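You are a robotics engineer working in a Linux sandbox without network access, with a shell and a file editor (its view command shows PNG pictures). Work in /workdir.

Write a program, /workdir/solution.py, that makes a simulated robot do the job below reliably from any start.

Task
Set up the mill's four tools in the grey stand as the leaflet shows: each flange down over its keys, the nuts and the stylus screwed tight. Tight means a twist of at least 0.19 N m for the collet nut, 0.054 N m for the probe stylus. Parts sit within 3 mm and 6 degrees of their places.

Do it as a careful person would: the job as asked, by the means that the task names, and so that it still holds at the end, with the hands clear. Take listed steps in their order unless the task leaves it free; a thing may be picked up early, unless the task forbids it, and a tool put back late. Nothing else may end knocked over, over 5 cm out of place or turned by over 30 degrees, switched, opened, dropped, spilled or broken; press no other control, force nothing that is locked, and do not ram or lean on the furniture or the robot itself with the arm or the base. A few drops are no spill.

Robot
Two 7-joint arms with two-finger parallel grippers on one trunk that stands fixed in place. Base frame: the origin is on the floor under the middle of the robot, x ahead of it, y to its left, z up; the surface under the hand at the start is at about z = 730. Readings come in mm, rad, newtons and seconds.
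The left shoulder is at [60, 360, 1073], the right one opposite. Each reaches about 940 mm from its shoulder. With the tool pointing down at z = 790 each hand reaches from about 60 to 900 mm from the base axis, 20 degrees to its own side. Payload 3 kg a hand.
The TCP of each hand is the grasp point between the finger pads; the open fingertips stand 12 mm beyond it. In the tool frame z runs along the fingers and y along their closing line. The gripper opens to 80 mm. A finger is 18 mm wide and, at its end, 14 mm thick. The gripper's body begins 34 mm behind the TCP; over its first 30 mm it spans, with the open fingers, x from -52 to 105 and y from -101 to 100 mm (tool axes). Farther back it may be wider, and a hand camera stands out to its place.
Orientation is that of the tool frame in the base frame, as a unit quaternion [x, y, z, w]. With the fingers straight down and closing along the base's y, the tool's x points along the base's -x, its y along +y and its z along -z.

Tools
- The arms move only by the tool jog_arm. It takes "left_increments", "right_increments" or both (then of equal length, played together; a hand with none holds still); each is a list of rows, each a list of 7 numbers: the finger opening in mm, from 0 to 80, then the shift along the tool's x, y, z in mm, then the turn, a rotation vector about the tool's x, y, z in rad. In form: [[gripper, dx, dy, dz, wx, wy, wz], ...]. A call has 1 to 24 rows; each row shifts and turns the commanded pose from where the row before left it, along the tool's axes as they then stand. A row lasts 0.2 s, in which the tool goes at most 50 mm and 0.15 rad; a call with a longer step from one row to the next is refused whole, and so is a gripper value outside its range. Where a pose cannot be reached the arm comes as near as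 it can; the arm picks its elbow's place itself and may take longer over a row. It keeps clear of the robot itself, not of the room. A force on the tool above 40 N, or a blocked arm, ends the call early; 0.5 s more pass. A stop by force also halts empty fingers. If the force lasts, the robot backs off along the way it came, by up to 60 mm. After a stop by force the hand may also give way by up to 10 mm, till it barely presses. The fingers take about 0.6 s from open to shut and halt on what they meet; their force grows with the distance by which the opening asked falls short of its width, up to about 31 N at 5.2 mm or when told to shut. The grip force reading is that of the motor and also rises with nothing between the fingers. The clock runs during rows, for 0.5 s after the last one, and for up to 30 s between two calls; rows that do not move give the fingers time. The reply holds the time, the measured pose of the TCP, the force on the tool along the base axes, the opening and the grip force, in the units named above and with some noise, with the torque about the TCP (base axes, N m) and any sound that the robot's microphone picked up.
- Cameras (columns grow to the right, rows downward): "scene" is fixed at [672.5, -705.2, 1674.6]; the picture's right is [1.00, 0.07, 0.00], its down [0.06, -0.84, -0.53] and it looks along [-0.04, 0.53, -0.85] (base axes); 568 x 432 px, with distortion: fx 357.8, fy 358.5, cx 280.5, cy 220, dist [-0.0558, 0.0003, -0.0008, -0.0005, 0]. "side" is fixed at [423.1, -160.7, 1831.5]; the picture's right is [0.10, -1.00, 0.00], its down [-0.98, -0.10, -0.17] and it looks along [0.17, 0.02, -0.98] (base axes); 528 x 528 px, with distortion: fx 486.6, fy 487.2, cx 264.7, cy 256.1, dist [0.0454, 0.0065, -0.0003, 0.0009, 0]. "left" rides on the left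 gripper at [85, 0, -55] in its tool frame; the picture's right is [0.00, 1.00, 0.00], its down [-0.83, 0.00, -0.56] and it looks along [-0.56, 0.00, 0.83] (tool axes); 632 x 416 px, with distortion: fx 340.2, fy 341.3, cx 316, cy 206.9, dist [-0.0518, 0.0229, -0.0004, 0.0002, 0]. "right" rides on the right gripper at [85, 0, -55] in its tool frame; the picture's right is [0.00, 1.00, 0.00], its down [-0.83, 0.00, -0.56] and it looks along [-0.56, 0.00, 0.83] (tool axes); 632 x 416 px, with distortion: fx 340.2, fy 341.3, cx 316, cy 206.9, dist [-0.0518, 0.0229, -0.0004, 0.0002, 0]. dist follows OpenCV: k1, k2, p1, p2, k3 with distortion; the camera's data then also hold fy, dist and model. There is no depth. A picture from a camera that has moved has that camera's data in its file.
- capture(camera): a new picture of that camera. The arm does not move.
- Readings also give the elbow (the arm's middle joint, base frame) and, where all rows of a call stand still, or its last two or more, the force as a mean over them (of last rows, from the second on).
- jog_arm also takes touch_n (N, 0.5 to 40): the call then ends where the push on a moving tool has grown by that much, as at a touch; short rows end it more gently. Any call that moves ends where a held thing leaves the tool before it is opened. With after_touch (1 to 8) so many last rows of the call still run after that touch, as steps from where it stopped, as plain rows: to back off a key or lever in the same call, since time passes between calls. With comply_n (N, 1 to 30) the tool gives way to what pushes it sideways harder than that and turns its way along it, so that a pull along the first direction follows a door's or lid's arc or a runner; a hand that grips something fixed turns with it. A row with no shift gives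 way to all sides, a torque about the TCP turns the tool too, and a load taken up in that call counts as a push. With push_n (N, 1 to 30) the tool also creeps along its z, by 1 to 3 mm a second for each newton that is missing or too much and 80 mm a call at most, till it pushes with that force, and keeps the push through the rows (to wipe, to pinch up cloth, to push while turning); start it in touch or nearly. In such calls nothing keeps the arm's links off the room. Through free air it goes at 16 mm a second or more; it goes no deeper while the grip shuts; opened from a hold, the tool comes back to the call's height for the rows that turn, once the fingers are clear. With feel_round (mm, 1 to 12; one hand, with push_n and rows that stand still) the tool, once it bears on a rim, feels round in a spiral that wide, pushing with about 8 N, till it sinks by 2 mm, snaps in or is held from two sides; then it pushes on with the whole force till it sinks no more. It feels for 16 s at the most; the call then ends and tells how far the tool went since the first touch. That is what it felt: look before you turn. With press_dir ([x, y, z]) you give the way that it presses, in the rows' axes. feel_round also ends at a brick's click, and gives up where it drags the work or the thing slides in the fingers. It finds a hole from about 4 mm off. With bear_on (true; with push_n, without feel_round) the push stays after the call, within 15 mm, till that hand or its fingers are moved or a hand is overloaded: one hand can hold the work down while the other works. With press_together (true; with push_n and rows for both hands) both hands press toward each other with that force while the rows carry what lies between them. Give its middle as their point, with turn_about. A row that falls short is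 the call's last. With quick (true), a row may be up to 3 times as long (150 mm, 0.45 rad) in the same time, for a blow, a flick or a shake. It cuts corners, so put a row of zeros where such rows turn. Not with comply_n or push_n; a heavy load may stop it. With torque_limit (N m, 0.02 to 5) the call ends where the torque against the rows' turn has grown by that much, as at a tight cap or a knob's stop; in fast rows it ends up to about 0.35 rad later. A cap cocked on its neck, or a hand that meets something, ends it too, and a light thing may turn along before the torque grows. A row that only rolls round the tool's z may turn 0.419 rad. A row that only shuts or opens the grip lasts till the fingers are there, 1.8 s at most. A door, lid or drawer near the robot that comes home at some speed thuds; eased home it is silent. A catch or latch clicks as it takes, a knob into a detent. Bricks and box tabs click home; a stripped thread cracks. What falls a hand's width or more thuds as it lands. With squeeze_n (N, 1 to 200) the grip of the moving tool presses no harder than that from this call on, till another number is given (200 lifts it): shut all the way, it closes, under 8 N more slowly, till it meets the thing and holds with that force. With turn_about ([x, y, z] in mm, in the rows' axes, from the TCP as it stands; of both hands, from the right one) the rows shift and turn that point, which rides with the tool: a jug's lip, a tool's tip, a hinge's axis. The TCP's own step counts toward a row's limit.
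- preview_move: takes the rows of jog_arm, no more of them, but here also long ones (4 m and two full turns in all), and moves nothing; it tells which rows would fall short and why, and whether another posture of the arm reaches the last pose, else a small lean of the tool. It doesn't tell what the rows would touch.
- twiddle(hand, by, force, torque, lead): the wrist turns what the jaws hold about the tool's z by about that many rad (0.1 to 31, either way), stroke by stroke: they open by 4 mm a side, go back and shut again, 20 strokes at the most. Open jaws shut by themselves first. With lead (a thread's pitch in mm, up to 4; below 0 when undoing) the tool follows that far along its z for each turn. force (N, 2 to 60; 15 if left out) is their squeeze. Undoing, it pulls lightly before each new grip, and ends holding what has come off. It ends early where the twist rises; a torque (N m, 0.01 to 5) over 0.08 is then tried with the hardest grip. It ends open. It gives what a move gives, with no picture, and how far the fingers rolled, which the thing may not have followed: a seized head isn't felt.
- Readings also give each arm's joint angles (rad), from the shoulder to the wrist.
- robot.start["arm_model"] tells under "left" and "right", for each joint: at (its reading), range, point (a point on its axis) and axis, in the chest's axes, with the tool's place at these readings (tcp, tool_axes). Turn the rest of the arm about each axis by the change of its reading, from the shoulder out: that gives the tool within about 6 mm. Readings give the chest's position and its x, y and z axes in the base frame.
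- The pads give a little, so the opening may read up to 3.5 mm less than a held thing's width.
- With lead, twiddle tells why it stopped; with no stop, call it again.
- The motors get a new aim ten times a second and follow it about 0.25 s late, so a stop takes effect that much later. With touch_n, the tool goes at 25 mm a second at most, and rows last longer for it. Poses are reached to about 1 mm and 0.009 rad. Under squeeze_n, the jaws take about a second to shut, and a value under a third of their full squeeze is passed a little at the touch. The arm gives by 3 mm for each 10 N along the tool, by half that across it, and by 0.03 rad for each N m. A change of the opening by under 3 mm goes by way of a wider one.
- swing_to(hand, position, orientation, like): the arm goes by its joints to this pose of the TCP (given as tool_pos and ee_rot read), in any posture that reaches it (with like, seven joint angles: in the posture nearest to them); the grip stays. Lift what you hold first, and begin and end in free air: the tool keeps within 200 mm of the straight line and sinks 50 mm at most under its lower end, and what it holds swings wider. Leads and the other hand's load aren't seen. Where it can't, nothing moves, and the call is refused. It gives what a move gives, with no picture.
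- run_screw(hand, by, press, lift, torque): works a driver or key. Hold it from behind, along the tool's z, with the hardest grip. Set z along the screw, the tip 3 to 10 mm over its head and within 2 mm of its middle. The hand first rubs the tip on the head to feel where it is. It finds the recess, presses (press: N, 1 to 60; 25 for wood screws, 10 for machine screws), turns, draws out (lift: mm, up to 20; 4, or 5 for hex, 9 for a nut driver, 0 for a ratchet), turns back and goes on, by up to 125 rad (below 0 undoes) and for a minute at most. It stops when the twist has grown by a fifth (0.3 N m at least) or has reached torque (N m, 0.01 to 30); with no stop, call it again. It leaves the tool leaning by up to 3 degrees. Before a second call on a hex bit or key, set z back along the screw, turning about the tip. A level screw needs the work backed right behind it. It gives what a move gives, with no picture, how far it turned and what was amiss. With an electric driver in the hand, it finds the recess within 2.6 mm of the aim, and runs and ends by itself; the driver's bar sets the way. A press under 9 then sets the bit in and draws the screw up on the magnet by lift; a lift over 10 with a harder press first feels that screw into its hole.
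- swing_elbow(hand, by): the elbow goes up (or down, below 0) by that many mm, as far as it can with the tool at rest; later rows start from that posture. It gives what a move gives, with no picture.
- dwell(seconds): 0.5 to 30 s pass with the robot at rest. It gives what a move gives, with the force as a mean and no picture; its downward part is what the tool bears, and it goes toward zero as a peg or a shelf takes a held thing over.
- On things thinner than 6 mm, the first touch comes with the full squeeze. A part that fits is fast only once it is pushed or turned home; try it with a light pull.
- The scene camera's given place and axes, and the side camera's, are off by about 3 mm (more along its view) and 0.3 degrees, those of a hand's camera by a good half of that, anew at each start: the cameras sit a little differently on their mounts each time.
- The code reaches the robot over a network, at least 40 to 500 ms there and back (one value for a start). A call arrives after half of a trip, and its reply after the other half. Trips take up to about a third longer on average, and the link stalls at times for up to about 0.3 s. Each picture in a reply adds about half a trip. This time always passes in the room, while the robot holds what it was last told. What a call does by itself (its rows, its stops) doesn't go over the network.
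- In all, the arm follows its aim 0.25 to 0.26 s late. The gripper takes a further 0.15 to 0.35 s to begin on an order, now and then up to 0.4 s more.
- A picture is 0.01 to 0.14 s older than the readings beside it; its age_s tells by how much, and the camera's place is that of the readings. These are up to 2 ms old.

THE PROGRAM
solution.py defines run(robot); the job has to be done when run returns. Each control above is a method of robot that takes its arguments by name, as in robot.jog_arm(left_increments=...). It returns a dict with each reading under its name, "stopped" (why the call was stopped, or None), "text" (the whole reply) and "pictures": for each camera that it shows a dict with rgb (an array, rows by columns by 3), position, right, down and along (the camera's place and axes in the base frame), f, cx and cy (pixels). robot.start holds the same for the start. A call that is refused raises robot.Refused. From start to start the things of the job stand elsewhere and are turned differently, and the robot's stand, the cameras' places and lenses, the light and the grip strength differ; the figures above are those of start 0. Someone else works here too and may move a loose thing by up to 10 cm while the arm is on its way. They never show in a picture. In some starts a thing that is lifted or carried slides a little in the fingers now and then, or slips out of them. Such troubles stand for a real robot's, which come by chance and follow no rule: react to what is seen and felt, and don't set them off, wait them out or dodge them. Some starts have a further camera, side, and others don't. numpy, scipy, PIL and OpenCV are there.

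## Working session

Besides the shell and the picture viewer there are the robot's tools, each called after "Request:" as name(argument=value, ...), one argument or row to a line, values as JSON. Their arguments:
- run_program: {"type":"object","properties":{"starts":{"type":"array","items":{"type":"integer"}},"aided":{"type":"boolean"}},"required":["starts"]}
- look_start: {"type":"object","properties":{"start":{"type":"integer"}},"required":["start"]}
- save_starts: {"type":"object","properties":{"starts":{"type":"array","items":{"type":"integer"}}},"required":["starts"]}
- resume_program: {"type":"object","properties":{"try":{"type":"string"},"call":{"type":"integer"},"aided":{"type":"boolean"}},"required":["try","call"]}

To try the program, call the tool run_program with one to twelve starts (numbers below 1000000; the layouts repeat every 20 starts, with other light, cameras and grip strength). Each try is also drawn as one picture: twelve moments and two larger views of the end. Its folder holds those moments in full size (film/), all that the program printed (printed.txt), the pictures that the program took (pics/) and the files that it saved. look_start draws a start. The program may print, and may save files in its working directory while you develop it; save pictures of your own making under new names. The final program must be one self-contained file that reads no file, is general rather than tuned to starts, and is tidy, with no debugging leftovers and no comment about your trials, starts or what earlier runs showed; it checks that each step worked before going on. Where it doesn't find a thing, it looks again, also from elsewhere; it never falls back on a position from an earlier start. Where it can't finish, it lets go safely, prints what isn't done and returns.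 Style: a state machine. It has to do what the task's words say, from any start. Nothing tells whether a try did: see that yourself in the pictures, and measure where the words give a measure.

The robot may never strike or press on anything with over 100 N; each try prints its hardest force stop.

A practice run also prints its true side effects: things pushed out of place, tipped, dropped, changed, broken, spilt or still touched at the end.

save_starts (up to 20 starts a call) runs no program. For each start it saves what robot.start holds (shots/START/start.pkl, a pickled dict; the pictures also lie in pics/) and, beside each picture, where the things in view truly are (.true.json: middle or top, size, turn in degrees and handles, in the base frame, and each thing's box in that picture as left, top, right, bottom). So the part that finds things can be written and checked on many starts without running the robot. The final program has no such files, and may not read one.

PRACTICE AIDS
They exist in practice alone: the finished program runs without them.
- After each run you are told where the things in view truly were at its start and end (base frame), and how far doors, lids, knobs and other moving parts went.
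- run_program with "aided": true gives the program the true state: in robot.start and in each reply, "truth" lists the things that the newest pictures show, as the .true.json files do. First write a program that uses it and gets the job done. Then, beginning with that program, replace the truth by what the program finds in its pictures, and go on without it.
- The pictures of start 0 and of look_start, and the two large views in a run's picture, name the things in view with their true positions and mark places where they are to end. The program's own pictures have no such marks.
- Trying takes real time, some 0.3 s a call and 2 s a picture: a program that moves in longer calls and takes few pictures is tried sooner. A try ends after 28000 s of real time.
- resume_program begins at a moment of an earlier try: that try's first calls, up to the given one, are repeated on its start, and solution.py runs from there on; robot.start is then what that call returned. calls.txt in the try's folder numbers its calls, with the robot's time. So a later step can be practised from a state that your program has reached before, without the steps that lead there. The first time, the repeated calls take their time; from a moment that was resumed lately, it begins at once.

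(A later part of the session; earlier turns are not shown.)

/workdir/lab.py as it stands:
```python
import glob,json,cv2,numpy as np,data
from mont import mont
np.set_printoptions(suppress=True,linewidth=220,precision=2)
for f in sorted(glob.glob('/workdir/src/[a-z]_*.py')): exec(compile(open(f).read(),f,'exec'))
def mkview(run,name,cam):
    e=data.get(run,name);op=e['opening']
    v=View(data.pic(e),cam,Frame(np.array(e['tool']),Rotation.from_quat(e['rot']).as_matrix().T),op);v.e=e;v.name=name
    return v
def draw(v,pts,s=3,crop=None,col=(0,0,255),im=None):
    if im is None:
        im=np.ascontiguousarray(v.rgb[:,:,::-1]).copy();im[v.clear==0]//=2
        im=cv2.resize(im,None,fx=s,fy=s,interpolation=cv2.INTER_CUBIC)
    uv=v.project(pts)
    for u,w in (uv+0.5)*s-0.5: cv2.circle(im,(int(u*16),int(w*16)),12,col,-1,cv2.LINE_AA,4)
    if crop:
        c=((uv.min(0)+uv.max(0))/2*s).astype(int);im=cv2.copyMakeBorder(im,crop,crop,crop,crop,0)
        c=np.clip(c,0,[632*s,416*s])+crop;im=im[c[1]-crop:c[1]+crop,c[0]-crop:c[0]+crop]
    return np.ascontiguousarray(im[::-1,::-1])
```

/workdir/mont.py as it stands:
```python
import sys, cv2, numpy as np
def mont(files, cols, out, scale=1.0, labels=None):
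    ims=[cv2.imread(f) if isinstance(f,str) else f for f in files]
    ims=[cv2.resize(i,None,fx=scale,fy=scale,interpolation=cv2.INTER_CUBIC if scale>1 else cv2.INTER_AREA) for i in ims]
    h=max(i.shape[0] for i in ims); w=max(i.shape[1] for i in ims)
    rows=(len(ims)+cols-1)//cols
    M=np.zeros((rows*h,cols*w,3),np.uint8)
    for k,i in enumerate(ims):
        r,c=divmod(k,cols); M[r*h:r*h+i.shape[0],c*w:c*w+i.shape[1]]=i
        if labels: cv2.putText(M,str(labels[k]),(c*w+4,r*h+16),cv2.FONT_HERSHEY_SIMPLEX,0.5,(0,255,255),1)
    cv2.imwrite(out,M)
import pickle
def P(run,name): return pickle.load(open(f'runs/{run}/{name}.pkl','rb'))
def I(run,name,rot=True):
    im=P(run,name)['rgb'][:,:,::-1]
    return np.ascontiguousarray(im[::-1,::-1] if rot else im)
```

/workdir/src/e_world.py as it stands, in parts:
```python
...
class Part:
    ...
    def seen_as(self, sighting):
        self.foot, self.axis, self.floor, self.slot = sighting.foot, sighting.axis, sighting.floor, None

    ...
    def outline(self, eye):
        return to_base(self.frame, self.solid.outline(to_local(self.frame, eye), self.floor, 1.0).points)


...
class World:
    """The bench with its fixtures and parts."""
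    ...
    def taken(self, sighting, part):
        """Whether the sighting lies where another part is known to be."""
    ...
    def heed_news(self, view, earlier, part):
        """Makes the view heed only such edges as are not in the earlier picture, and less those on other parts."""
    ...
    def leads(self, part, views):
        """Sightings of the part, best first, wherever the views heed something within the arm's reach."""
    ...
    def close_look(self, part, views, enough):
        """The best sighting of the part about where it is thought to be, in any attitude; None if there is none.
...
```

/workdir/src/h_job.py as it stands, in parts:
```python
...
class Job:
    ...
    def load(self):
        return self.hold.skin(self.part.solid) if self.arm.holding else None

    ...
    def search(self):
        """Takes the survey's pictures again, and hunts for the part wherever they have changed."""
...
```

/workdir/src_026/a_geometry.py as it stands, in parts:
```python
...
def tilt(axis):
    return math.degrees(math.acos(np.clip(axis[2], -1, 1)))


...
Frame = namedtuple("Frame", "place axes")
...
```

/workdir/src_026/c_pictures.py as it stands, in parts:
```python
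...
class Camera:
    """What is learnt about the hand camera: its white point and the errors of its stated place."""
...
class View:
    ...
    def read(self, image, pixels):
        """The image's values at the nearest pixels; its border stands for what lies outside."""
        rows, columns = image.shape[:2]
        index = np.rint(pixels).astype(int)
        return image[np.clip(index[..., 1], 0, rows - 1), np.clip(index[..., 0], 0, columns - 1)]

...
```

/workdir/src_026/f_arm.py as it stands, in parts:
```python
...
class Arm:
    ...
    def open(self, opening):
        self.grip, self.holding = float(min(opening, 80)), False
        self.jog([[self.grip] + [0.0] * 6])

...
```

```bash
cd /workdir && python story.py 029_ ; python story.py 028_ -f | cut -c1-1500; grep -h LEADS runs/028_start42/log.txt | sed 's/array//g' | cut -c1-260 | head -20
```

```text
== runs/029_start86 clock 1174.8
== runs/029_start87 clock 1463.7
  59.6 ('chuck', 0) !!it slipped out of the fingers@82.6 [641,92,808](no truth) G(-10,-1) [670,-66,808](no truth)
  778.5 ('nut', 1) !!the fingers did not close on it@789.4 miss search [651,-498,766](no truth) G(20,0) screw [670,-149,885](no truth)
== runs/028_start40 clock 2298.1
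  207.3 ('probe', 3) [640,173,819] G(30,0) !!it slipped out of the fingers@229.3 search miss(true [570,-307,813] t0) miss(true [570,-307,813] t0) miss(true [570,-307,813] t0) miss(true [570,-307,813] t0) miss(true [570,-307,813] t0) search miss(true [570,-307,813] t0) [570,-307,812] G(12,-2) held p0.0 [670,-312,818]
  393.4 ('red collet', 0) [547,-512,763] G(20,0) !!it slipped out of the fingers@411.0 search [568,-477,765] t82 b-115 lay(-5,0) [502,-227,741] t82 b-116 G(60,30) held p-52.1 [670,-67,877]
  603.6 ('end mill', 0) [667,-446,771] G(30,0) search [576,-255,738] t90 b79 lay(29,30) !!the arm was stopped (blocked)@693.7 !!it found no way there; nothing moved@695.2 !!the arm was stopped (blocked)@698.5 search [536,-300,738] t91 b-1 G(-1,-10) [670,-67,897]
  866.2 ('drill', 2) [667,-534,774] G(20,0) INJ[618,-171] search [662,-177,734] t91 b-4 !!there is no room to grip it@966.5 [661,-177,734] t90 b-5(TRUE [666,-177,734] t90) !!there is no room to grip it@1015.9 [669,-177,734] t90 b-4 !!there is no room to grip it@1068.3 [665,-177,734] t90 b-5 !!there is no room to grip it@1112.4 [670,-178,734] t90 b-5 !!there is no room to grip it@1157.5 [662,-177,734] t90 b-4 !!there is no room to grip it@1203.3 [661,-177,734] t90 b-4(TRUE [666,-177,734] t90) !!there is no room to grip it@1254.7 [668,-177,734] t91 b-4 !!there is no room to grip it@1305.6 [663,-177,734] t90 b-4 !!there is no room to grip it@1350.8 [669,-176,734] t91 b-4 !!there is no room to grip it@1404.2 [664,-176,734] t91 b-4 !!there is no room to grip it@1449.9 [669,-177,734] t91 b-4 !!there is no room to grip it@1500.9 [666,-177,734] t90 b-5 !!there is no room to grip it@1546.3 [663,-177,734] t90 b-4 **GIVE UP**
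  1768.0 ('nut', 1) [597,-516,766] G(50,0) INJ[599,-113] search [634,-104,742] G(184,-55) !!the arm was stopped (blocked)@1905.5 !!it found no way there; nothing moved@1907.6 [585,-105,742] G(8,25) screw [670,-148,885]
  2091.1 ('stylus', 3) [667,-578,771] G(20,0) INJ[607,-172] search [564,-203,737] t90 b-152 G(200,-50) screw [670,-312,919]
== runs/028_start41 clock 2315.5
  237.3 ('red collet', 0) [548,-511,763] G(20,0) INJ[597,-234] search miss(true [623,-232,747] t0) [624,-232,747] G(176,-55) !!the arm was stopped (blocked)@352.8 [597,-232,747] G(0,30) [670,-66,878]
  421.6 ('green collet', 1) [548,-569,763] G(20,0) INJ[602,-188] search miss(true [630,-188,747] t0) miss(true [630,-188,747] t0) miss(true [630,-188,747] t0) miss(true [630,-188,747] t0) miss(true [630,-188,747] t0) search miss(true [630,-188,747] t0) miss(true [630,-188,747] t0) [631,-188,747] G(184,-55) !!the arm was stopped (blocked)@616.5 !!it found no way there; nothing moved@618.1 !!it slipped out of the fingers@620.8 search miss(true [114,-363,18] t180) miss(true [114,-363,18] t180) miss(true [114,-363,18] t180) miss(true [114,-363,18] t180) miss(true [114,-363,18] t180) search miss(true [114,-363,18] t180) miss(true [114,-363,18] t180) miss(true [114,-363,18] t180) miss(true [114,-363,18] t180) miss(true [114,-363,18] t180) search miss(true [114,-363,18] t180) miss(true [114,-363,18] t180) miss(true [114,-363,18] t180) miss(true [114,-363,18] t180) miss(true [114,-363,18] t180) search **GIVE UP**
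  829.3 ('blue collet', 2) [547,-453,763] G(20,0) INJ[596,-159] search miss(true [623,-161,747] t0) miss(true [623,-161,747] t0) miss(true [623,-161,747] t0) miss(true [623,-161,747] t0) miss(true [623,-161,747] t0) search miss(true [623,-161,747] t0) [623,-160,747] G(176,-55) !!the arm was stopped (blocked)@1014.9 !!it found no way there; nothing moved@1018.5 [596,-159,747] G(0,30) held p30.3 [671,-231,878]
  1078.7 ('end mill', 0) [668,-445,771] G(30,0) INJ[620,-277] search miss(true [643,-278,767] t0) [642,-276,767] lay(180,-55) [543,-278,767] G(20,0) held p0.0 rim4 [669,-66,897]
  1278.9 ('drill', 2) [667,-534,774] G(20,0) INJ[608,-173] search [653,-183,734] t90 b-17 !!there is no room to grip it@1380.1 [653,-184,734] t90 b-17 !!there is no room to grip it@1437.1 [654,-184,734] t90 b-17 !!there is no room to grip it@1493.5 [655,-185,734] t89 b-16 !!there is no room to grip it@1550.0 [653,-184,734] t90 b-17 !!there is no room to grip it@1593.1 [658,-186,734] t90 b-17 !!there is no room to grip it@1645.7 [654,-184,734] t90 b-17 !!there is no room to grip it@1696.9 [654,-185,734] t90 b-17 !!there is no room to grip it@1751.9 [656,-184,734] t90 b-17 !!there is no room to grip it@1806.9 [655,-184,734] t90 b-17 !!there is no room to grip it@1862.0 [653,-184,734] t90 b-17 !!there is no room to grip it@1916.3 [652,-184,735] t90 b-17 !!there is no room to grip it@1969.5 [654,-184,734] t90 b-17 !!there is no room to grip it@2025.6 **GIVE UP**
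== runs/028_start42 clock 1988.0
  377.1 ('green collet', 1) [547,-570,763] G(20,0) INJ[614,-92] search miss(true [640,-93,747] t0) miss(true [640,-93,747] t0) miss(true [640,-93,747] t0) miss(true [640,-93,747] t0) miss(true [640,-93,747] t0) search miss(true [640,-93,747] t0) miss(true [640,-93,747] t0) miss(true [640,-93,747] t0) miss(true [640,-93,747] t0) miss(true [640,-93,747] t0) search miss(true [640,-93,747] t0) miss(true [640,-93,747] t0) miss(true [640,-93,747] t0) miss(true [640,-93,747] t0) miss(true [640,-93,747] t0) search miss(true [640,-93,747] t0) miss(true [640,-93,747] t0) miss(true [640,-93,747] t0) miss(true [640,-93,747] t0) miss(true [640,-93,747] t0) search miss(true [640,-93,747] t0) miss(true [640,-93,747] t0) miss(true [640,-93,747] t0) miss(true [640,-93,747] t0) miss(true [640,-93,747] t0) search **GIVE UP**
  832.6 ('blue collet', 2) [547,-454,763] G(20,0) INJ[619,-138] search miss(true [647,-136,747] t0) miss(true [647,-136,747] t0) miss(true [647,-136,747] t0) miss(true [647,-136,747] t0) miss(true [647,-136,747] t0) search miss(true [647,-136,747] t0) miss(true [647,-136,747] t0) miss(true [647,-136,747] t0) miss(true [647,-136,747] t0) miss(true [647,-136,747] t0) search miss(true [647,-136,747] t0) miss(true [647,-136,747] t0) miss(true [647,-136,747] t0) miss(true [647,-136,747] t0) miss(true [647,-136,747] t0) search miss(true [647,-136,747] t0) miss(true [647,-136,747] t0) miss(true [647,-136,747] t0) miss(true [647,-136,747] t0) miss(true [647,-136,747] t0) search miss(true [647,-136,747] t0) miss(true [647,-136,747] t0) miss(true [647,-136,747] t0) miss(true [647,-136,747] t0) miss(true [647,-136,747] t0) search **GIVE UP**
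  1365.6 ('nut', 0) [618,-449,766] G(70,0) INJ[599,-196] search miss(true [636,-199,742] t0) [637,-199,742] G(176,-55) !!the arm was stopped (blocked)@1523.3 !!it found no way there; nothing moved@1525.0 [585,-200,742] G(8,25) screw [670,-67,885]
  1696.9 ('stylus', 3) [668,-578,771] G(40,0) INJ[594,-117] search miss(true [623,-111,737] t90) [624,-110,737] t90 b13 lay(189,-45) [513,-313,737] t90 b0 G(0,-20) [670,-313,921] screw [670,-313,919]
== runs/028_start43 clock 2048.5
  443.3 ('blue collet', 2) [547,-454,763] G(20,0) INJ[603,-195] search miss(true [632,-195,747] t0) miss(true [632,-195,747] t0) miss(true [632,-195,747] t0) miss(true [632,-195,747] t0) miss(true [632,-195,747] t0) search miss(true [632,-195,747] t0) miss(true [632,-195,747] t0) miss(true [632,-195,747] t0) miss(true [632,-195,747] t0) [632,-195,747] G(176,-55) !!the arm was stopped (blocked)@670.0 !!it found no way there; nothing moved@671.9 [596,-194,747] G(0,30) held p30.1 [670,-230,878]
  884.8 ('nut', 0) [605,-442,766] G(40,0) INJ[612,-159] search [513,-119,742] G(20,0) screw [670,-68,885]
  1100.2 ('nut', 1) [616,-509,766] G(40,0) INJ[611,-110] search [611,-112,742] G(176,-50) [670,-148,891] screw [670,-149,885]
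  1651.7 ('stylus', 3) [667,-578,771] G(20,0) INJ[611,-143] search miss(true [636,-145,737] t90) miss(true [636,-145,737] t90) miss(true [636,-145,737] t90) [637,-145,737] t90 b-6 !!there is no room to grip it@1772.8 [637,-145,737] t90 b-7 !!there is no room to grip it@1820.0 [637,-145,737] t90 b-7 lay(170,-55) [542,-144,737] t90 b-8 G(-8,-15) rim3 [670,-312,921] screw [670,-312,919]
  LEADS None [(0.31, ([ 670.3, -148.4,  877.1]), 0), (0.28, ([697.6, -72.5, 731.5]), 74), (0.22, ([ 545.6, -509.8,  766.2]), 169), (0.18, ([ 545.4, -565.3,  771.6]), 160), (0.16, ([ 391.1, -479.9,  741.4]), 171)]
  LEADS None [(0.31, ([ 670.3, -148.4,  877.1]), 0), (0.19, ([ 428.7, -621.4,  764.2]), 105), (0.24, ([697.3, -69.8, 728. ]), 61), (0.23, ([ 546.9, -510.2,  768.5]), 174), (0.18, ([ 415.9, -619.9,  748.8]), 64)]
  LEADS None [(0.31, ([ 670.3, -148.4,  877.1]), 0), (0.19, ([ 410. , -260.1,  750.4]), 72), (0.18, ([ 420.2, -629.5,  740.7]), 104), (0.25, ([696.1, -75. , 730.6]), 66), (0.19, ([ 547.4, -564.9,  766.2]), 161)]
  LEADS None [(0.31, ([ 670.3, -148.4,  877.1]), 0), (0.24, ([ 547.3, -510. ,  767.5]), 173), (0.26, ([700.6, -72.2, 729.5]), 73), (0.16, ([ 426.2, -621.9,  765.5]), 105), (0.19, ([ 547.2, -566.2,  771.7]), 167)]
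  LEADS None [(0.17, ([ 388.4, -479.1,  732.2]), 98), (0.14, ([407.2,  77. , 758. ]), 60), (0.31, ([ 670.3, -148.4,  877.1]), 0), (0.12, ([ 412.5, -380.6,  728.7]), 87), (0.11, ([ 395.2, -447.5,  749.8]), 144)]
  LEADS [ 405.1 -449.9  763.8] []
  LEADS None [(0.31, ([ 670.4, -230.4,  877.1]), 0), (0.29, ([ 685.3, -125.4,  740.2]), 75), (0.23, ([ 420.8, -627.8,  742.1]), 102), (0.22, ([ 547.5, -510.5,  768. ]), 175), (0.21, ([ 547.3, -454.3,  768.2]), 175)]
  LEADS None [(0.33, ([ 709. , -121.3,  729.1]), 72), (0.31, ([ 670.4, -230.4,  877.1]), 0), (0.22, ([ 546.9, -566.2,  769.1]), 167), (0.22, ([ 547.3, -511. ,  768.1]), 175), (0.22, ([ 547.1, -455. ,  769.4]), 175)]
  LEADS None [(0.31, ([ 705.8, -122.9,  731.1]), 70), (0.31, ([ 670.4, -230.4,  877.1]), 0), (0.18, ([ 547.1, -565.5,  770.6]), 165), (0.22, ([ 547.5, -510.8,  769.5]), 175), (0.21, ([ 547.2, -453.8,  768. ]), 176)]
  LEADS None [(0.29, ([ 686.5, -125.3,  739.7]), 72), (0.32, ([ 715.1, -118.4,  727.9]), 77), (0.18, ([ 643.9, -137.3,  749. ]), 3), (0.16, ([404.2,  81.1, 745.3]), 91), (0.31, ([ 670.4, -230.4,  877.1]), 0)]
  LEADS None [(0.18, ([ 415.1, -243.4,  763.7]), 121), (0.15, ([ 401.5, -253.4,  751.4]), 75), (0.18, ([ 643.4, -137.7,  749.3]), 4), (0.29, ([ 711.7, -119.4,  728.1]), 72), (0.22, ([ 547. , -565.6,  770. ]), 167)]
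  LEADS [ 546.1 -561.7  786.8] []
  LEADS None [(0.31, ([670.1, -66.6, 890.1]), 0), (0.29, ([ 625.7, -197. ,  747.3]), 84), (0.28, ([ 412.9, -232.6,  747.2]), 52), (0.28, ([ 405.9, -463.6,  752.9]), 95), (0.28, ([ 646. , -199.4,  740.3]), 10)]
  LEADS None [(0.31, ([ 670. , -312.6,  920.2]), 0), (0.24, ([ 613.2, -105.8,  748.6]), 152), (0.22, ([ 610.2, -114.4,  752.3]), 18), (0.21, ([ 418.9, -614.9,  745.6]), 36), (0.19, ([ 415. , -616.3,  738.4]), 53)]
```

```bash
cd /workdir && grep -n -E "STATE search|LEADS|picture" runs/028_start42/log.txt | sed 's/array//g' | cut -c1-120 | sed -n '28,60p'; cat t_hunt.py | head -40; cat t_aud3.py | head -50
```

```text
215:    328.3 #155 picture 27
217:    331.7 #157 picture 28
223:    335.1 #159 picture 29
225:    338.7 #161 picture 30
253:    373.7 #181 picture 31
255:    377.1 #183 picture 32
261:    381.5 #185 picture 33
263:    385.0 #187 picture 34
288: 436.2 #206 STATE search ('green collet', 1) att 1
290:    438.1 #208 picture 35
292:    441.1 #210 picture 36
294:    443.9 #212 picture 37
296:    447.9 #214 picture 38
298:    452.4 #216 picture 39
300:    456.6 #218 picture 40
302:  LEADS None [(0.31, ([ 670.3, -148.4,  877.1]), 0), (0.28, ([697.6, -72.5, 731.5]), 74), (0.22, ([ 545.6, -509.8,  
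307:    475.2 #220 picture 41
309:    478.8 #222 picture 42
314:    485.2 #224 picture 43
316:    488.7 #226 picture 44
321:    494.1 #228 picture 45
323:    497.6 #230 picture 46
328:    501.1 #232 picture 47
330:    504.6 #234 picture 48
335:    508.7 #236 picture 49
337:    512.3 #238 picture 50
339: 512.3 #238 STATE search ('green collet', 1) att 6.5
341:    516.6 #240 picture 51
343:    519.5 #242 picture 52
345:    522.4 #244 picture 53
347:    526.4 #246 picture 54
349:    530.7 #248 picture 55
351:    535.0 #250 picture 56
from t_find import *
import sys
def ov(S,s,v,sc=4,crop=170):
    F=Frame(s.foot,frame_along(s.axis,heading(0)));e=S.outline(to_local(F,v.eye),s.floor);return draw(v,to_base(F,e.points),sc,crop)
if __name__=='__main__':
  L=[];lab=[]
  for r in sys.argv[1:]:
    cam=Camera();V=[mkview(r,n,cam) for n in('all0','all1','all2','all3')];cam.balance(V);cam.align(V)
    st=Stand();find_fixture(st,V,730);f=fit_edges(st.outline,st.frame,V,(5,5,0,0,0,.05),(1,1,1,.005,.005,.005),(6,4,3,2,1.5));cam.mount=f.mount
    T={(x['name'],tuple(x['centre'])):x for v in V for x in v.e['truth'] if x['name'] in SH and SINK[x['name']]<80}
    for (name,c),x in T.items():
        S=SH[name];c=np.array(c);vs=[v for v in V if v.read(v.clear,v.project(c))>0]
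        if not vs: continue
        t0=time.time()
        sp=grid(steps(-20,20,1)+c[0]+5,steps(-20,20,1)+c[1]-4,[730.])
        F=hunt(S,sp,vs,6)
        if not F: print('none',name);continue
        s=F[0];cen=s.foot+s.axis*S.length/2
        fl=fluted_end_up(S,s,vs) if 'mill' in name or 'drill' in name else ''
        print(r,name,len(vs),'true tilt',x['tilt'],'got %.0f'%tilt(s.axis),'err',(cen-c).round(1),'scores',[round(a.score,2) for a in F],fl,'%.1fs'%(time.time()-t0))
        L.append(ov(S,s,min(vs,key=lambda v:np.linalg.norm(v.eye-c))));lab.append(name)
  mont(L,6,'v/a.png',1,lab)
import sys;sys.argv=[0,'022,024','drill']
from t_aud2 import *
ims=[]
for run,t in (('022_start46',337),('022_start47',388),('024_start60',547),('024_start53',332)):
    cam,_,_,S=load(run);L=open(f'runs/{run}/log.txt').read().split('\n')
    i=[k for k,l in enumerate(L) if 'STATE locate' in l and abs(float(l.split()[0])-t)<0.6][0]
    pics=[l.split()[-1] for l in L[i:i+8] if 'picture' in l][:2]
    d=[d for d in S if d['state']=='locate' and abs(d['clock']-t)<0.6][0];W=world(d);p=W.parts[d['part']];p.placed=True;p.foot=W.centre(p.pocket)+p.kind.seat*UP
    q=[x for x in W.parts if x.kind.name=='drill'][0];q.pocket=2;k=q.kind;q.seen_as(Sighting(0,W.centre(2)+k.touch*UP,UP,k.hidden-1))
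    V=[mkview(run,x,cam) for x in pics];s=W.close_look(q,V);print(run,s.score,s.foot,tilt(s.axis),s.floor);q.seen_as(s)
    ims+=[draw(v,q.outline(v.eye),2,200) for v in V]
mont(ims,4,'v/a.png',0.8)
```

```bash
cd /workdir && cat > t_s2.py <<'EOF'
"""offline replay of a search: t_s2.py run clock"""
from lab import *
import pickle,sys,re,time
def snaps(run): return [pickle.loads(s) for s in pickle.load(open(f'runs/{run}/snaps.pkl','rb'))[1]]
def world(d):
    W=World();W.bench=d['bench'];W.holes=d.get('holes',[])
    for f,x in zip((W.stand,W.rack,W.tray),d['fx']): f.frame=Frame(*x)
    for p,x in zip(W.parts,d['parts']): vars(p).update(x)
    return W
def searches(run):
    L=open(f'runs/{run}/log.txt').read().split('\n');S=snaps(run);out=[]
    i0=[k for k,l in enumerate(L) if 'STATE choose' in l][0];pics0=[l.split()[-1] for l in L[:i0] if ' picture ' in l]
    for i,l in enumerate(L):
        if 'STATE search' not in l: continue
        t=float(l.split()[0]);pics=[]
        for m in L[i+1:]:
            if 'STATE' in m: break
            if ' picture ' in m: pics.append(m.split()[-1])
        d=[d for d in S if d['state']=='search' and abs(d['clock']-t)<0.06]
        if pics and d: out.append((t,d[0],pics0[:3]+pics0[3-len(pics):],pics))
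    return out
def setup(run,d,refs,pics):
    cam=Camera();vars(cam).update(d['camera']);W=world(d);p=W.parts[d['part']];p.foot=None
    return W,p,[mkview(run,x,cam) for x in refs],[mkview(run,x,cam) for x in pics]
if __name__=='__main__':
    run=sys.argv[1];t,d,refs,pics=[s for s in searches(run) if abs(s[0]-float(sys.argv[2]))<1][0]
    W,p,R,V=setup(run,d,refs,pics);ims=[]
    for v,r in zip(V,R): W.heed_news(v,r,p)
    for k in map(int,sys.argv[3].split(',')):
        v=V[k];a=np.ascontiguousarray(v.rgb[::-1,::-1,::-1]);b=a.copy();b[v.heeded[::-1,::-1]>0]=(255,0,255);ims+=[a,b]
    mont(ims,2,'v/ch.png',1.0)
    t0=time.time()
    for s in W.leads(p,V)[:10]: print('%.2f'%s.score,s.foot+s.axis*p.solid.length/2,round(tilt(s.axis)))
    print(time.time()-t0)
EOF
python t_s2.py 028_start42 436 1,3,4
```

```text
0.34 [687.84 -76.54 735.98] 73
0.30 [694.18 -74.53 730.55] 56
0.29 [690.68 -76.73 734.27] 72
0.28 [697.62 -72.54 731.49] 74
0.28 [680.86 -79.52 738.45] 63
0.26 [699.84 -70.06 730.32] 74
0.22 [ 545.6  -509.76  766.21] 169
0.21 [ 546.23 -510.55  769.37] 170
0.20 [ 547.03 -509.29  766.23] 171
0.20 [ 546.93 -510.6   769.09] 173
10.306684017181396
```

View /workdir/v/ch.png

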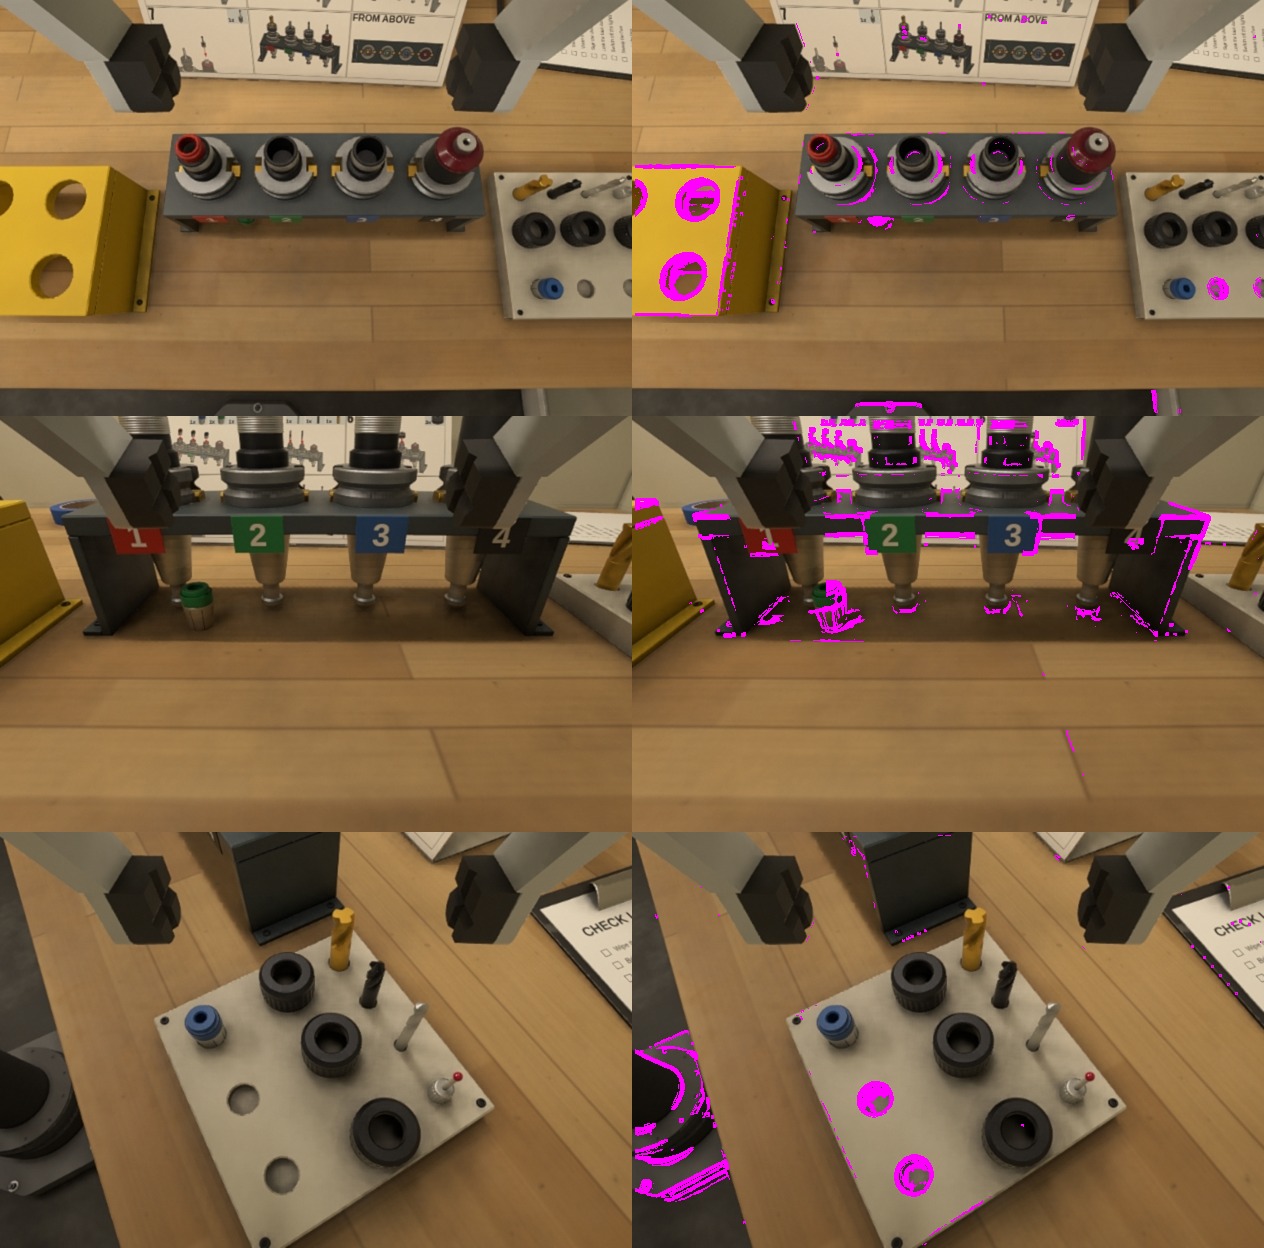

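```bash
cd /workdir && grep -h LEADS runs/028_start40/log.txt | sed 's/array//g' | cut -c1-260 | head -3; grep -n SEEN runs/028_start40/log.txt | sed -n 7,16p | cut -c1-200; python t_s2.py 028_start40 $(grep "STATE search" runs/028_start40/log.txt | head -1 | awk '{print $1}') 0,1,3
```

```text
  LEADS None [(0.4, ([ 572.2, -302.3,  813.6]), 6), (0.31, ([ 670.1, -313.1,  817.6]), 0), (0.26, ([ 566.2, -311.9,  809.9]), 8), (0.09, ([ 775.5, -459.8,  776.1]), 105), (0.08, ([ 421.4, -464.1,  799.1]), 31)]
  LEADS None [(0.42, ([ 569.1, -305.1,  809.2]), 4), (0.28, ([ 569.3, -292. ,  816.6]), 14), (0.31, ([ 670.1, -313.1,  817.6]), 0), (0.28, ([ 568.5, -317.4,  820.4]), 6), (0.13, ([ 428.1, -622.1,  803. ]), 152)]
  LEADS None [(0.45, ([ 567.1, -476.8,  765.5]), 84), (0.31, ([669.8, -67.4, 877.1]), 0), (0.24, ([ 562. , -488.7,  763.1]), 0), (0.2, ([ 545.2, -511.7,  770. ]), 169), (0.15, ([ 412.9, -625.3,  751.7]), 106)]
151:  SEEN judge 0.59 centre [640.5 173.  818.9] foot z 736.2 tilt 0.1 bearing 14 slot 105.0 TRUE [641.0, 173.0, 818.0] yaw -75.0 tilt 0 z [735.0, 901.0]
195:  SEEN follow_lead 0.00 centre [ 572.2 -302.3  813.6] foot z 731.3 tilt 5.7 bearing -114 slot None TRUE [570.0, -307.0, 813.0] yaw -86.0 tilt 0 z [730.0, 896.0]
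202:  SEEN follow_lead 0.00 centre [ 670.1 -313.1  817.6] foot z 734.8 tilt 0.0 bearing 0 slot None TRUE [570.0, -307.0, 813.0] yaw -86.0 tilt 0 z [730.0, 896.0]
209:  SEEN follow_lead 0.00 centre [ 566.2 -311.9  809.9] foot z 728.0 tilt 8.2 bearing 23 slot None TRUE [570.0, -307.0, 813.0] yaw -86.0 tilt 0 z [730.0, 896.0]
216:  SEEN follow_lead 0.00 centre [ 775.5 -459.8  776.1] foot z 797.0 tilt 104.6 bearing -16 slot None TRUE [570.0, -307.0, 813.0] yaw -86.0 tilt 0 z [730.0, 896.0]
223:  SEEN search 0.00 centre [ 421.4 -464.1  799.1] foot z 727.9 tilt 30.6 bearing -11 slot None TRUE [570.0, -307.0, 813.0] yaw -86.0 tilt 0 z [730.0, 896.0]
246:  SEEN follow_lead 0.00 centre [ 569.1 -305.1  809.2] foot z 726.6 tilt 3.8 bearing -65 slot None TRUE [570.0, -307.0, 813.0] yaw -86.0 tilt 0 z [730.0, 896.0]
253:  SEEN judge 0.31 centre [ 570.2 -307.   811.6] foot z 728.9 tilt 1.6 bearing 9 slot 87.0 TRUE [570.0, -307.0, 813.0] yaw -86.0 tilt 0 z [730.0, 896.0]
288:  SEEN judge 0.78 centre [ 669.8 -312.4  818.5] foot z 735.8 tilt 0.0 bearing 0 slot 90.0 TRUE [670.0, -312.0, 818.0] yaw -90.0 tilt 0 z [735.0, 901.0]
296:  SEEN judge 0.76 centre [ 547.2 -512.1  763.1] foot z 745.8 tilt 0.0 bearing 0 slot None TRUE [547.0, -512.0, 763.0] yaw -90.0 tilt 0 z [746.0, 781.0]
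0.40 [ 572.22 -302.26  813.61] 6
0.33 [ 572.31 -313.69  824.17] 3
0.26 [ 566.19 -311.87  809.87] 8
0.17 [ 561.55 -320.2   814.85] 15
0.09 [ 775.53 -459.85  776.12] 105
0.08 [ 421.38 -464.11  799.15] 31
0.08 [ 647.09 -280.97  899.46] 153
0.07 [ 797.85 -477.53  807.12] 155
0.07 [ 775.98 -432.01  768.7 ] 107
0.07 [ 802.93 -457.54  768.16] 105
9.138457536697388
```

View /workdir/v/ch.png

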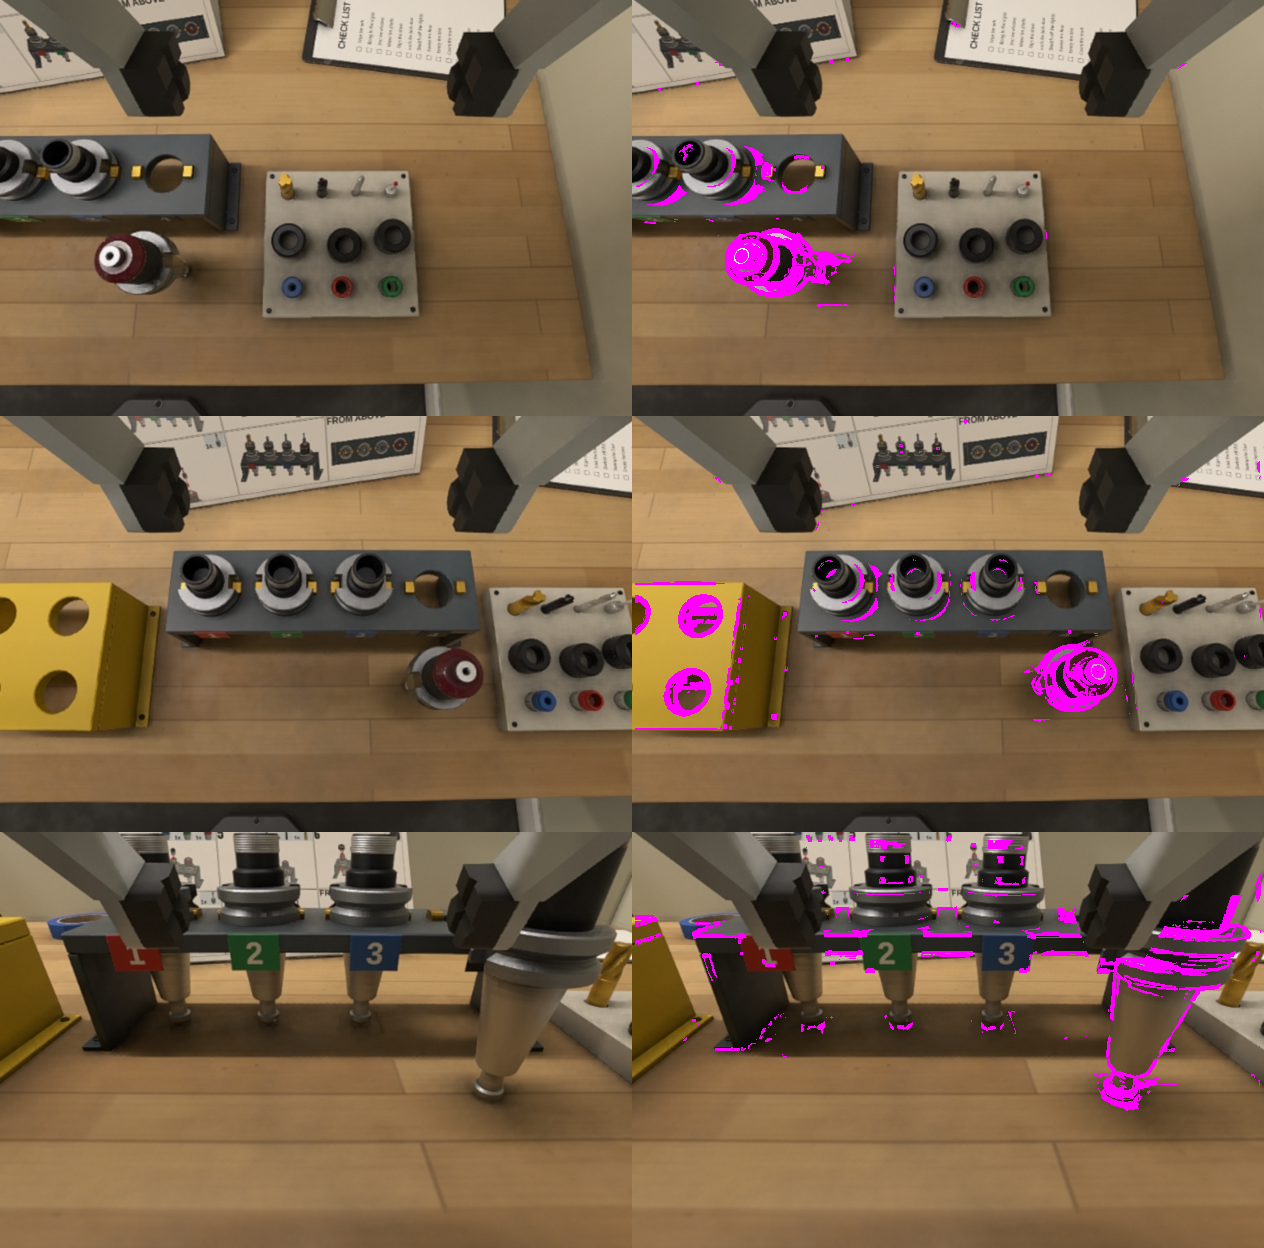

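```bash
cd /workdir && sed -n 188,196p runs/028_start40/log.txt | cut -c1-160; cat > t_cl.py <<'EOF'
"""offline replay of a close look: t_cl.py run clock"""
from t_s2 import *
def locates(run):
    L=open(f'runs/{run}/log.txt').read().split('\n');S=snaps(run);out=[]
    for i,l in enumerate(L):
        if 'STATE locate' not in l: continue
        t=float(l.split()[0]);pics=[];seen=''
        for m in L[i+1:]:
            if 'STATE' in m: break
            if ' picture ' in m: pics.append(m.split()[-1])
            if 'SEEN' in m: seen=m
        d=[d for d in S if d['state']=='locate' and abs(d['clock']-t)<0.06]
        if pics and d: out.append((t,d[0],pics,seen))
    return out
def look(run,d,pics):
    cam=Camera();vars(cam).update(d['camera']);W=world(d);p=W.parts[d['part']]
    return W,p,[mkview(run,x,cam) for x in pics]
if __name__=='__main__':
    run=sys.argv[1];t,d,pics,seen=min(locates(run),key=lambda s:abs(s[0]-float(sys.argv[2])));print(t,seen)
    W,p,V=look(run,d,pics);s=W.close_look(p,V,0);print(s);p.seen_as(s)
    mont([draw(v,p.outline(v.eye),2) for v in V],2,'v/a.png',0.6)
EOF
python t_cl.py 028_start40 $(sed -n 180,195p runs/028_start40/log.txt | grep "STATE locate" | awk '{print $1}')
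```

```text
  cpu search 11.1
 267.6 #134 STATE follow_lead ('probe', 3) att 5
 267.6 #134 STATE locate ('probe', 3) att 5
    281.0 #135 6  [ 570.3 -305.4  887.7] yaw 19 p -0 F [0.3, 0.2, 0.5] Tz 0.03 op 79.7 j7 -0.131 
    281.0 #136 picture 30
    284.6 #137 12  [ 573.4 -301.2  885.5] yaw -54 p 0 F [0.0, -0.6, -0.3] Tz -0.01 op 79.7 j7 1.15 
    284.6 #138 picture 31
  SEEN follow_lead 0.00 centre [ 572.2 -302.3  813.6] foot z 731.3 tilt 5.7 bearing -114 slot None TRUE [570.0, -307.0, 813.0] yaw -86.0 tilt 0 z [730.0, 896.0]
 284.6 #138 STATE follow_lead ('probe', 3) att 5.5
267.6   SEEN follow_lead 0.00 centre [ 572.2 -302.3  813.6] foot z 731.3 tilt 5.7 bearing -114 slot None TRUE [570.0, -307.0, 813.0] yaw -86.0 tilt 0 z [730.0, 896.0]
Sighting(score=0.3052796151067783, foot=array([ 568.2 , -305.9 ,  730.04]), axis=array([ 0.02, -0.01,  1.  ]), floor=-1)
```

View /workdir/v/a.png

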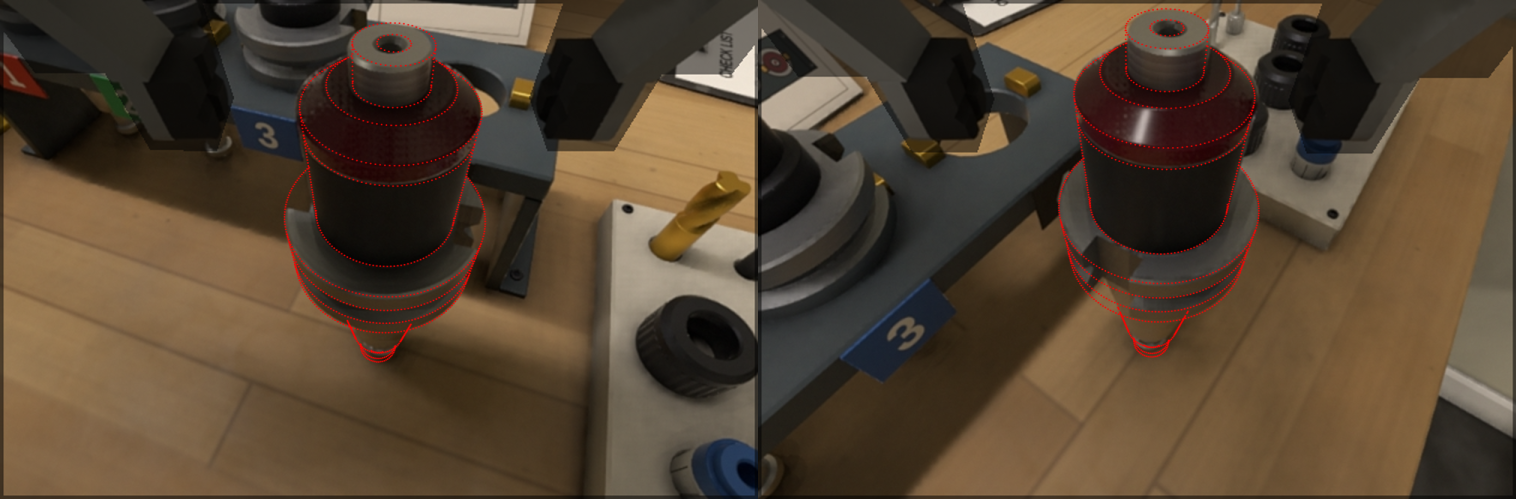

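```bash
cd /workdir && cat > t_bench.py <<'EOF'
"""rank of the true lead in saved searches: t_bench.py tag runs..."""
from t_s2 import *
import json
from multiprocessing import Pool
N={'chuck':'chuck','probe':'touch probe','red collet':'large','green collet':'medium','blue collet':'small','end mill':'end mill','chamfer mill':'chamfer','drill':'drill','nut':'nut','stylus':'stylus'}
def truth_of(run,t):
    L=open(f'runs/{run}/log.txt').read().split('\n')
    i=[k for k,l in enumerate(L) if 'STATE search' in l and abs(float(l.split()[0])-t)<0.06][0]
    for l in L[i:]:
        if 'STATE give_up' in l or 'STATE choose' in l: break
        if 'SEEN' in l:
            m=re.search(r'TRUE (\[.*?\])',l)
            if m: return np.array(json.loads(m.group(1)))
            if 'SEEN judge' in l: return np.array(re.search(r'centre \[(.*?)\]',l).group(1).split(),float)
def cases(pats):
    out=[]
    for d in [d for a in pats for d in sorted(glob.glob('runs/'+a+'*'))]:
        run=d[5:];last=None
        try: SS=searches(run)
        except Exception as e: continue
        for t,sn,refs,pics in SS:
            T=truth_of(run,t)
            if T is None or T[2]<700 or (last is not None and np.linalg.norm(T-last)<8): continue
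            last=T;out.append((run,t,sn,refs,pics,T))
    return out
def one(c):
    cv2.setNumThreads(1)
    run,t,d,refs,pics,T=c;W,p,R,V=setup(run,d,refs,pics);t0=time.time()
    for v,r in zip(V,R): W.heed_news(v,r,p)
    F=[]
    for s in W.leads(p,V):
        if not W.taken(s,p) and all(np.linalg.norm(s.foot-l.foot)>25 for l in F): F.append(s)
    mid=lambda s:s.foot+s.axis*p.solid.length/2
    k=next((k for k,s in enumerate(F) if np.linalg.norm(mid(s)-T)<20),None)
    wrong=next((s for s in F if np.linalg.norm(mid(s)-T)>=20),None)
    return '%s %6.1f %-12s T %s rank %s score %s | wrong %s  %.0fs'%(run,t,p.kind.name,T.round(),k,k is not None and '%.2f err %.0f'%(F[k].score,np.linalg.norm(mid(F[k])-T)),wrong and '%.2f %s t%.0f'%(wrong.score,mid(wrong).round(),tilt(wrong.axis)),time.time()-t0)
if __name__=='__main__':
    C=cases(sys.argv[2:]);print(len(C),'cases')
    with Pool(2) as P: out=P.map(one,C,1)
    open('/tmp/bench_%s.txt'%sys.argv[1],'w').write('\n'.join(out)+'\n');print('\n'.join(out))
EOF
OMP_NUM_THREADS=1 OPENBLAS_NUM_THREADS=1 python t_bench.py base 028_ 029_ 026_ 025_ 024_
```

```text
48 cases
028_start40  248.7 probe        T [ 570. -307.  813.] rank 0 score 0.40 err 5 | wrong 0.09 [ 776. -460.  776.] t105  10s
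028_start40  424.3 red collet   T [ 567. -477.  766.] rank 0 score 0.45 err 1 | wrong 0.20 [ 545. -512.  770.] t169  8s
028_start40  637.0 end mill     T [ 576. -255.  738.] rank 0 score 0.68 err 0 | wrong 0.40 [528.  86. 832.] t98  10s
028_start40  745.5 end mill     T [ 535. -300.  738.] rank 0 score 0.59 err 4 | wrong 0.40 [529.  88. 839.] t87  10s
028_start40  924.7 drill        T [ 666. -177.  734.] rank 0 score 0.79 err 3 | wrong 0.76 [ 692. -176.  723.] t92  13s
028_start40 1818.9 nut          T [ 633. -104.  742.] rank 0 score 0.38 err 8 | wrong 0.29 [ 410. -469.  753.] t116  11s
028_start40 2145.1 stylus       T [ 564. -203.  737.] rank 0 score 0.50 err 1 | wrong 0.16 [ 549. -458.  774.] t157  15s
028_start41  282.3 red collet   T [ 623. -232.  747.] rank 0 score 0.23 err 16 | wrong 0.20 [ 547. -511.  772.] t168  12s
028_start41  469.1 green collet T [ 630. -188.  747.] rank 1 score 0.22 err 6 | wrong 0.34 [ 660. -188.  743.] t60  10s
028_start41  873.7 blue collet  T [ 623. -161.  747.] rank 0 score 0.29 err 1 | wrong 0.22 [ 548. -511.  768.] t176  12s
028_start41 1127.9 end mill     T [ 643. -278.  767.] rank 1 score 0.44 err 4 | wrong 0.44 [ 739. -308.  754.] t52  12s
028_start41 1335.0 drill        T [ 655. -185.  734.] rank 0 score 0.83 err 14 | wrong 0.73 [ 709. -191.  717.] t104  18s
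028_start42  436.2 green collet T [640. -93. 747.] rank 5 score 0.11 err 5 | wrong 0.28 [698. -73. 731.] t74  10s
028_start42  884.5 blue collet  T [ 647. -136.  747.] rank 6 score 0.18 err 3 | wrong 0.29 [ 685. -125.  740.] t75  11s
028_start42 1420.2 nut          T [ 636. -199.  742.] rank 0 score 0.29 err 12 | wrong 0.28 [ 413. -233.  747.] t52  10s
028_start42 1755.8 stylus       T [ 623. -111.  737.] rank 0 score 0.24 err 16 | wrong 0.22 [ 610. -114.  752.] t18  18s
028_start43  493.1 blue collet  T [ 632. -195.  747.] rank None score False | wrong 0.40 [ 659. -192.  744.] t60  11s
028_start43  936.5 nut          T [ 513. -119.  742.] rank 0 score 0.57 err 1 | wrong 0.26 [ 406. -239.  740.] t128  13s
028_start43 1150.9 nut          T [ 610. -111.  742.] rank 0 score 0.52 err 1 | wrong 0.29 [ 396. -463.  740.] t72  12s
028_start43 1707.3 stylus       T [ 636. -145.  737.] rank 2 score 0.25 err 2 | wrong 0.26 [ 388. -459.  749.] t152  19s
029_start87  815.2 nut          T [ 651. -498.  766.] rank 0 score 0.61 err 1 | wrong 0.15 [406.  36. 757.] t75  9s
026_start80  351.3 green collet T [ 530. -170.  747.] rank 0 score 0.55 err 0 | wrong 0.21 [ 546. -511.  768.] t170  9s
026_start82  743.7 nut          T [ 533. -211.  742.] rank 0 score 0.67 err 1 | wrong 0.30 [ 414. -599.  751.] t73  11s
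026_start82  999.1 nut          T [ 572. -232.  742.] rank 0 score 0.65 err 3 | wrong 0.25 [ 410. -603.  732.] t73  9s
026_start84  276.3 red collet   T [ 534. -157.  747.] rank 0 score 0.54 err 2 | wrong 0.19 [ 546. -511.  773.] t168  8s
026_start84  491.2 chamfer mill T [ 672. -494.  760.] rank 0 score 0.51 err 5 | wrong 0.48 [ 408. -473.  755.] t132  10s
026_start84  658.9 nut          T [ 568. -472.  766.] rank None score False | wrong 0.54 [ 569. -442.  767.] t1  9s
026_start84  858.3 nut          T [ 644. -218.  742.] rank 2 score 0.17 err 16 | wrong 0.23 [ 411. -602.  733.] t107  7s
025_start63  777.5 end mill     T [ 524. -345.  738.] rank 0 score 0.62 err 0 | wrong 0.41 [528.  87. 827.] t96  9s
025_start63  931.5 drill        T [ 627. -273.  734.] rank 1 score 0.58 err 8 | wrong 0.79 [ 418. -550.  772.] t21  11s
025_start66  372.1 end mill     T [ 528. -106.  738.] rank 0 score 0.66 err 3 | wrong 0.42 [528. 102. 825.] t95  10s
025_start66 1115.8 stylus       T [ 565. -512.  761.] rank 0 score 0.40 err 2 | wrong 0.23 [ 412. -619.  738.] t40  19s
025_start68  286.6 red collet   T [ 511. -165.  747.] rank 0 score 0.57 err 1 | wrong 0.20 [ 546. -511.  770.] t167  9s
025_start72 1129.5 stylus       T [ 529. -330.  737.] rank 0 score 0.47 err 1 | wrong 0.17 [ 403. -383.  727.] t96  15s
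025_start72 1239.4 stylus       T [ 612. -265.  737.] rank 0 score 0.41 err 2 | wrong 0.38 [ 600. -262.  765.] t164  15s
024_start50  135.2 chuck        T [ 548. -172.  756.] rank 0 score 0.51 err 1 | wrong 0.14 [ 547. -224.  802.] t52  9s
024_start50  207.8 chuck        T [ 571. -191.  756.] rank 0 score 0.55 err 0 | wrong 0.21 [ 574. -215.  763.] t53  9s
024_start51  460.2 drill        T [ 525. -285.  734.] rank 0 score 0.68 err 4 | wrong 0.41 [ 524. -304.  745.] t133  12s
024_start54  136.3 chuck        T [559. 174. 808.] rank 0 score 0.46 err 9 | wrong 0.31 [569. 198. 793.] t20  10s
024_start54  214.5 probe        T [640. 173. 817.] rank 0 score 0.17 err 5 | wrong 0.10 [ 402. -399.  754.] t72  9s
024_start55  131.9 chuck        T [559. 175. 808.] rank 16 score 0.04 err 9 | wrong 0.17 [ 423. -451.  795.] t147  6s
024_start55 1129.0 nut          T [ 521. -164.  742.] rank 0 score 0.59 err 2 | wrong 0.31 [ 417. -459.  744.] t121  9s
024_start55 1342.2 nut          T [ 554. -178.  742.] rank 0 score 0.62 err 0 | wrong 0.14 [558. 171. 835.] t136  9s
024_start58  256.1 red collet   T [ 508. -154.  742.] rank 0 score 0.51 err 1 | wrong 0.21 [ 545. -511.  772.] t168  9s
024_start58  550.6 nut          T [ 511. -245.  742.] rank 0 score 0.63 err 1 | wrong 0.24 [ 392. -404.  748.] t90  10s
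024_start58 1139.1 stylus       T [ 561. -314.  754.] rank 0 score 0.51 err 1 | wrong 0.28 [ 415. -617.  762.] t148  16s
024_start60  128.6 chuck        T [559. 173. 808.] rank 23 score 0.05 err 17 | wrong 0.14 [ 410. -398.  759.] t74  9s
024_start60  236.9 probe        T [644. 174. 818.] rank 0 score 0.18 err 7 | wrong 0.12 [ 659. -318.  788.] t131  9s
```

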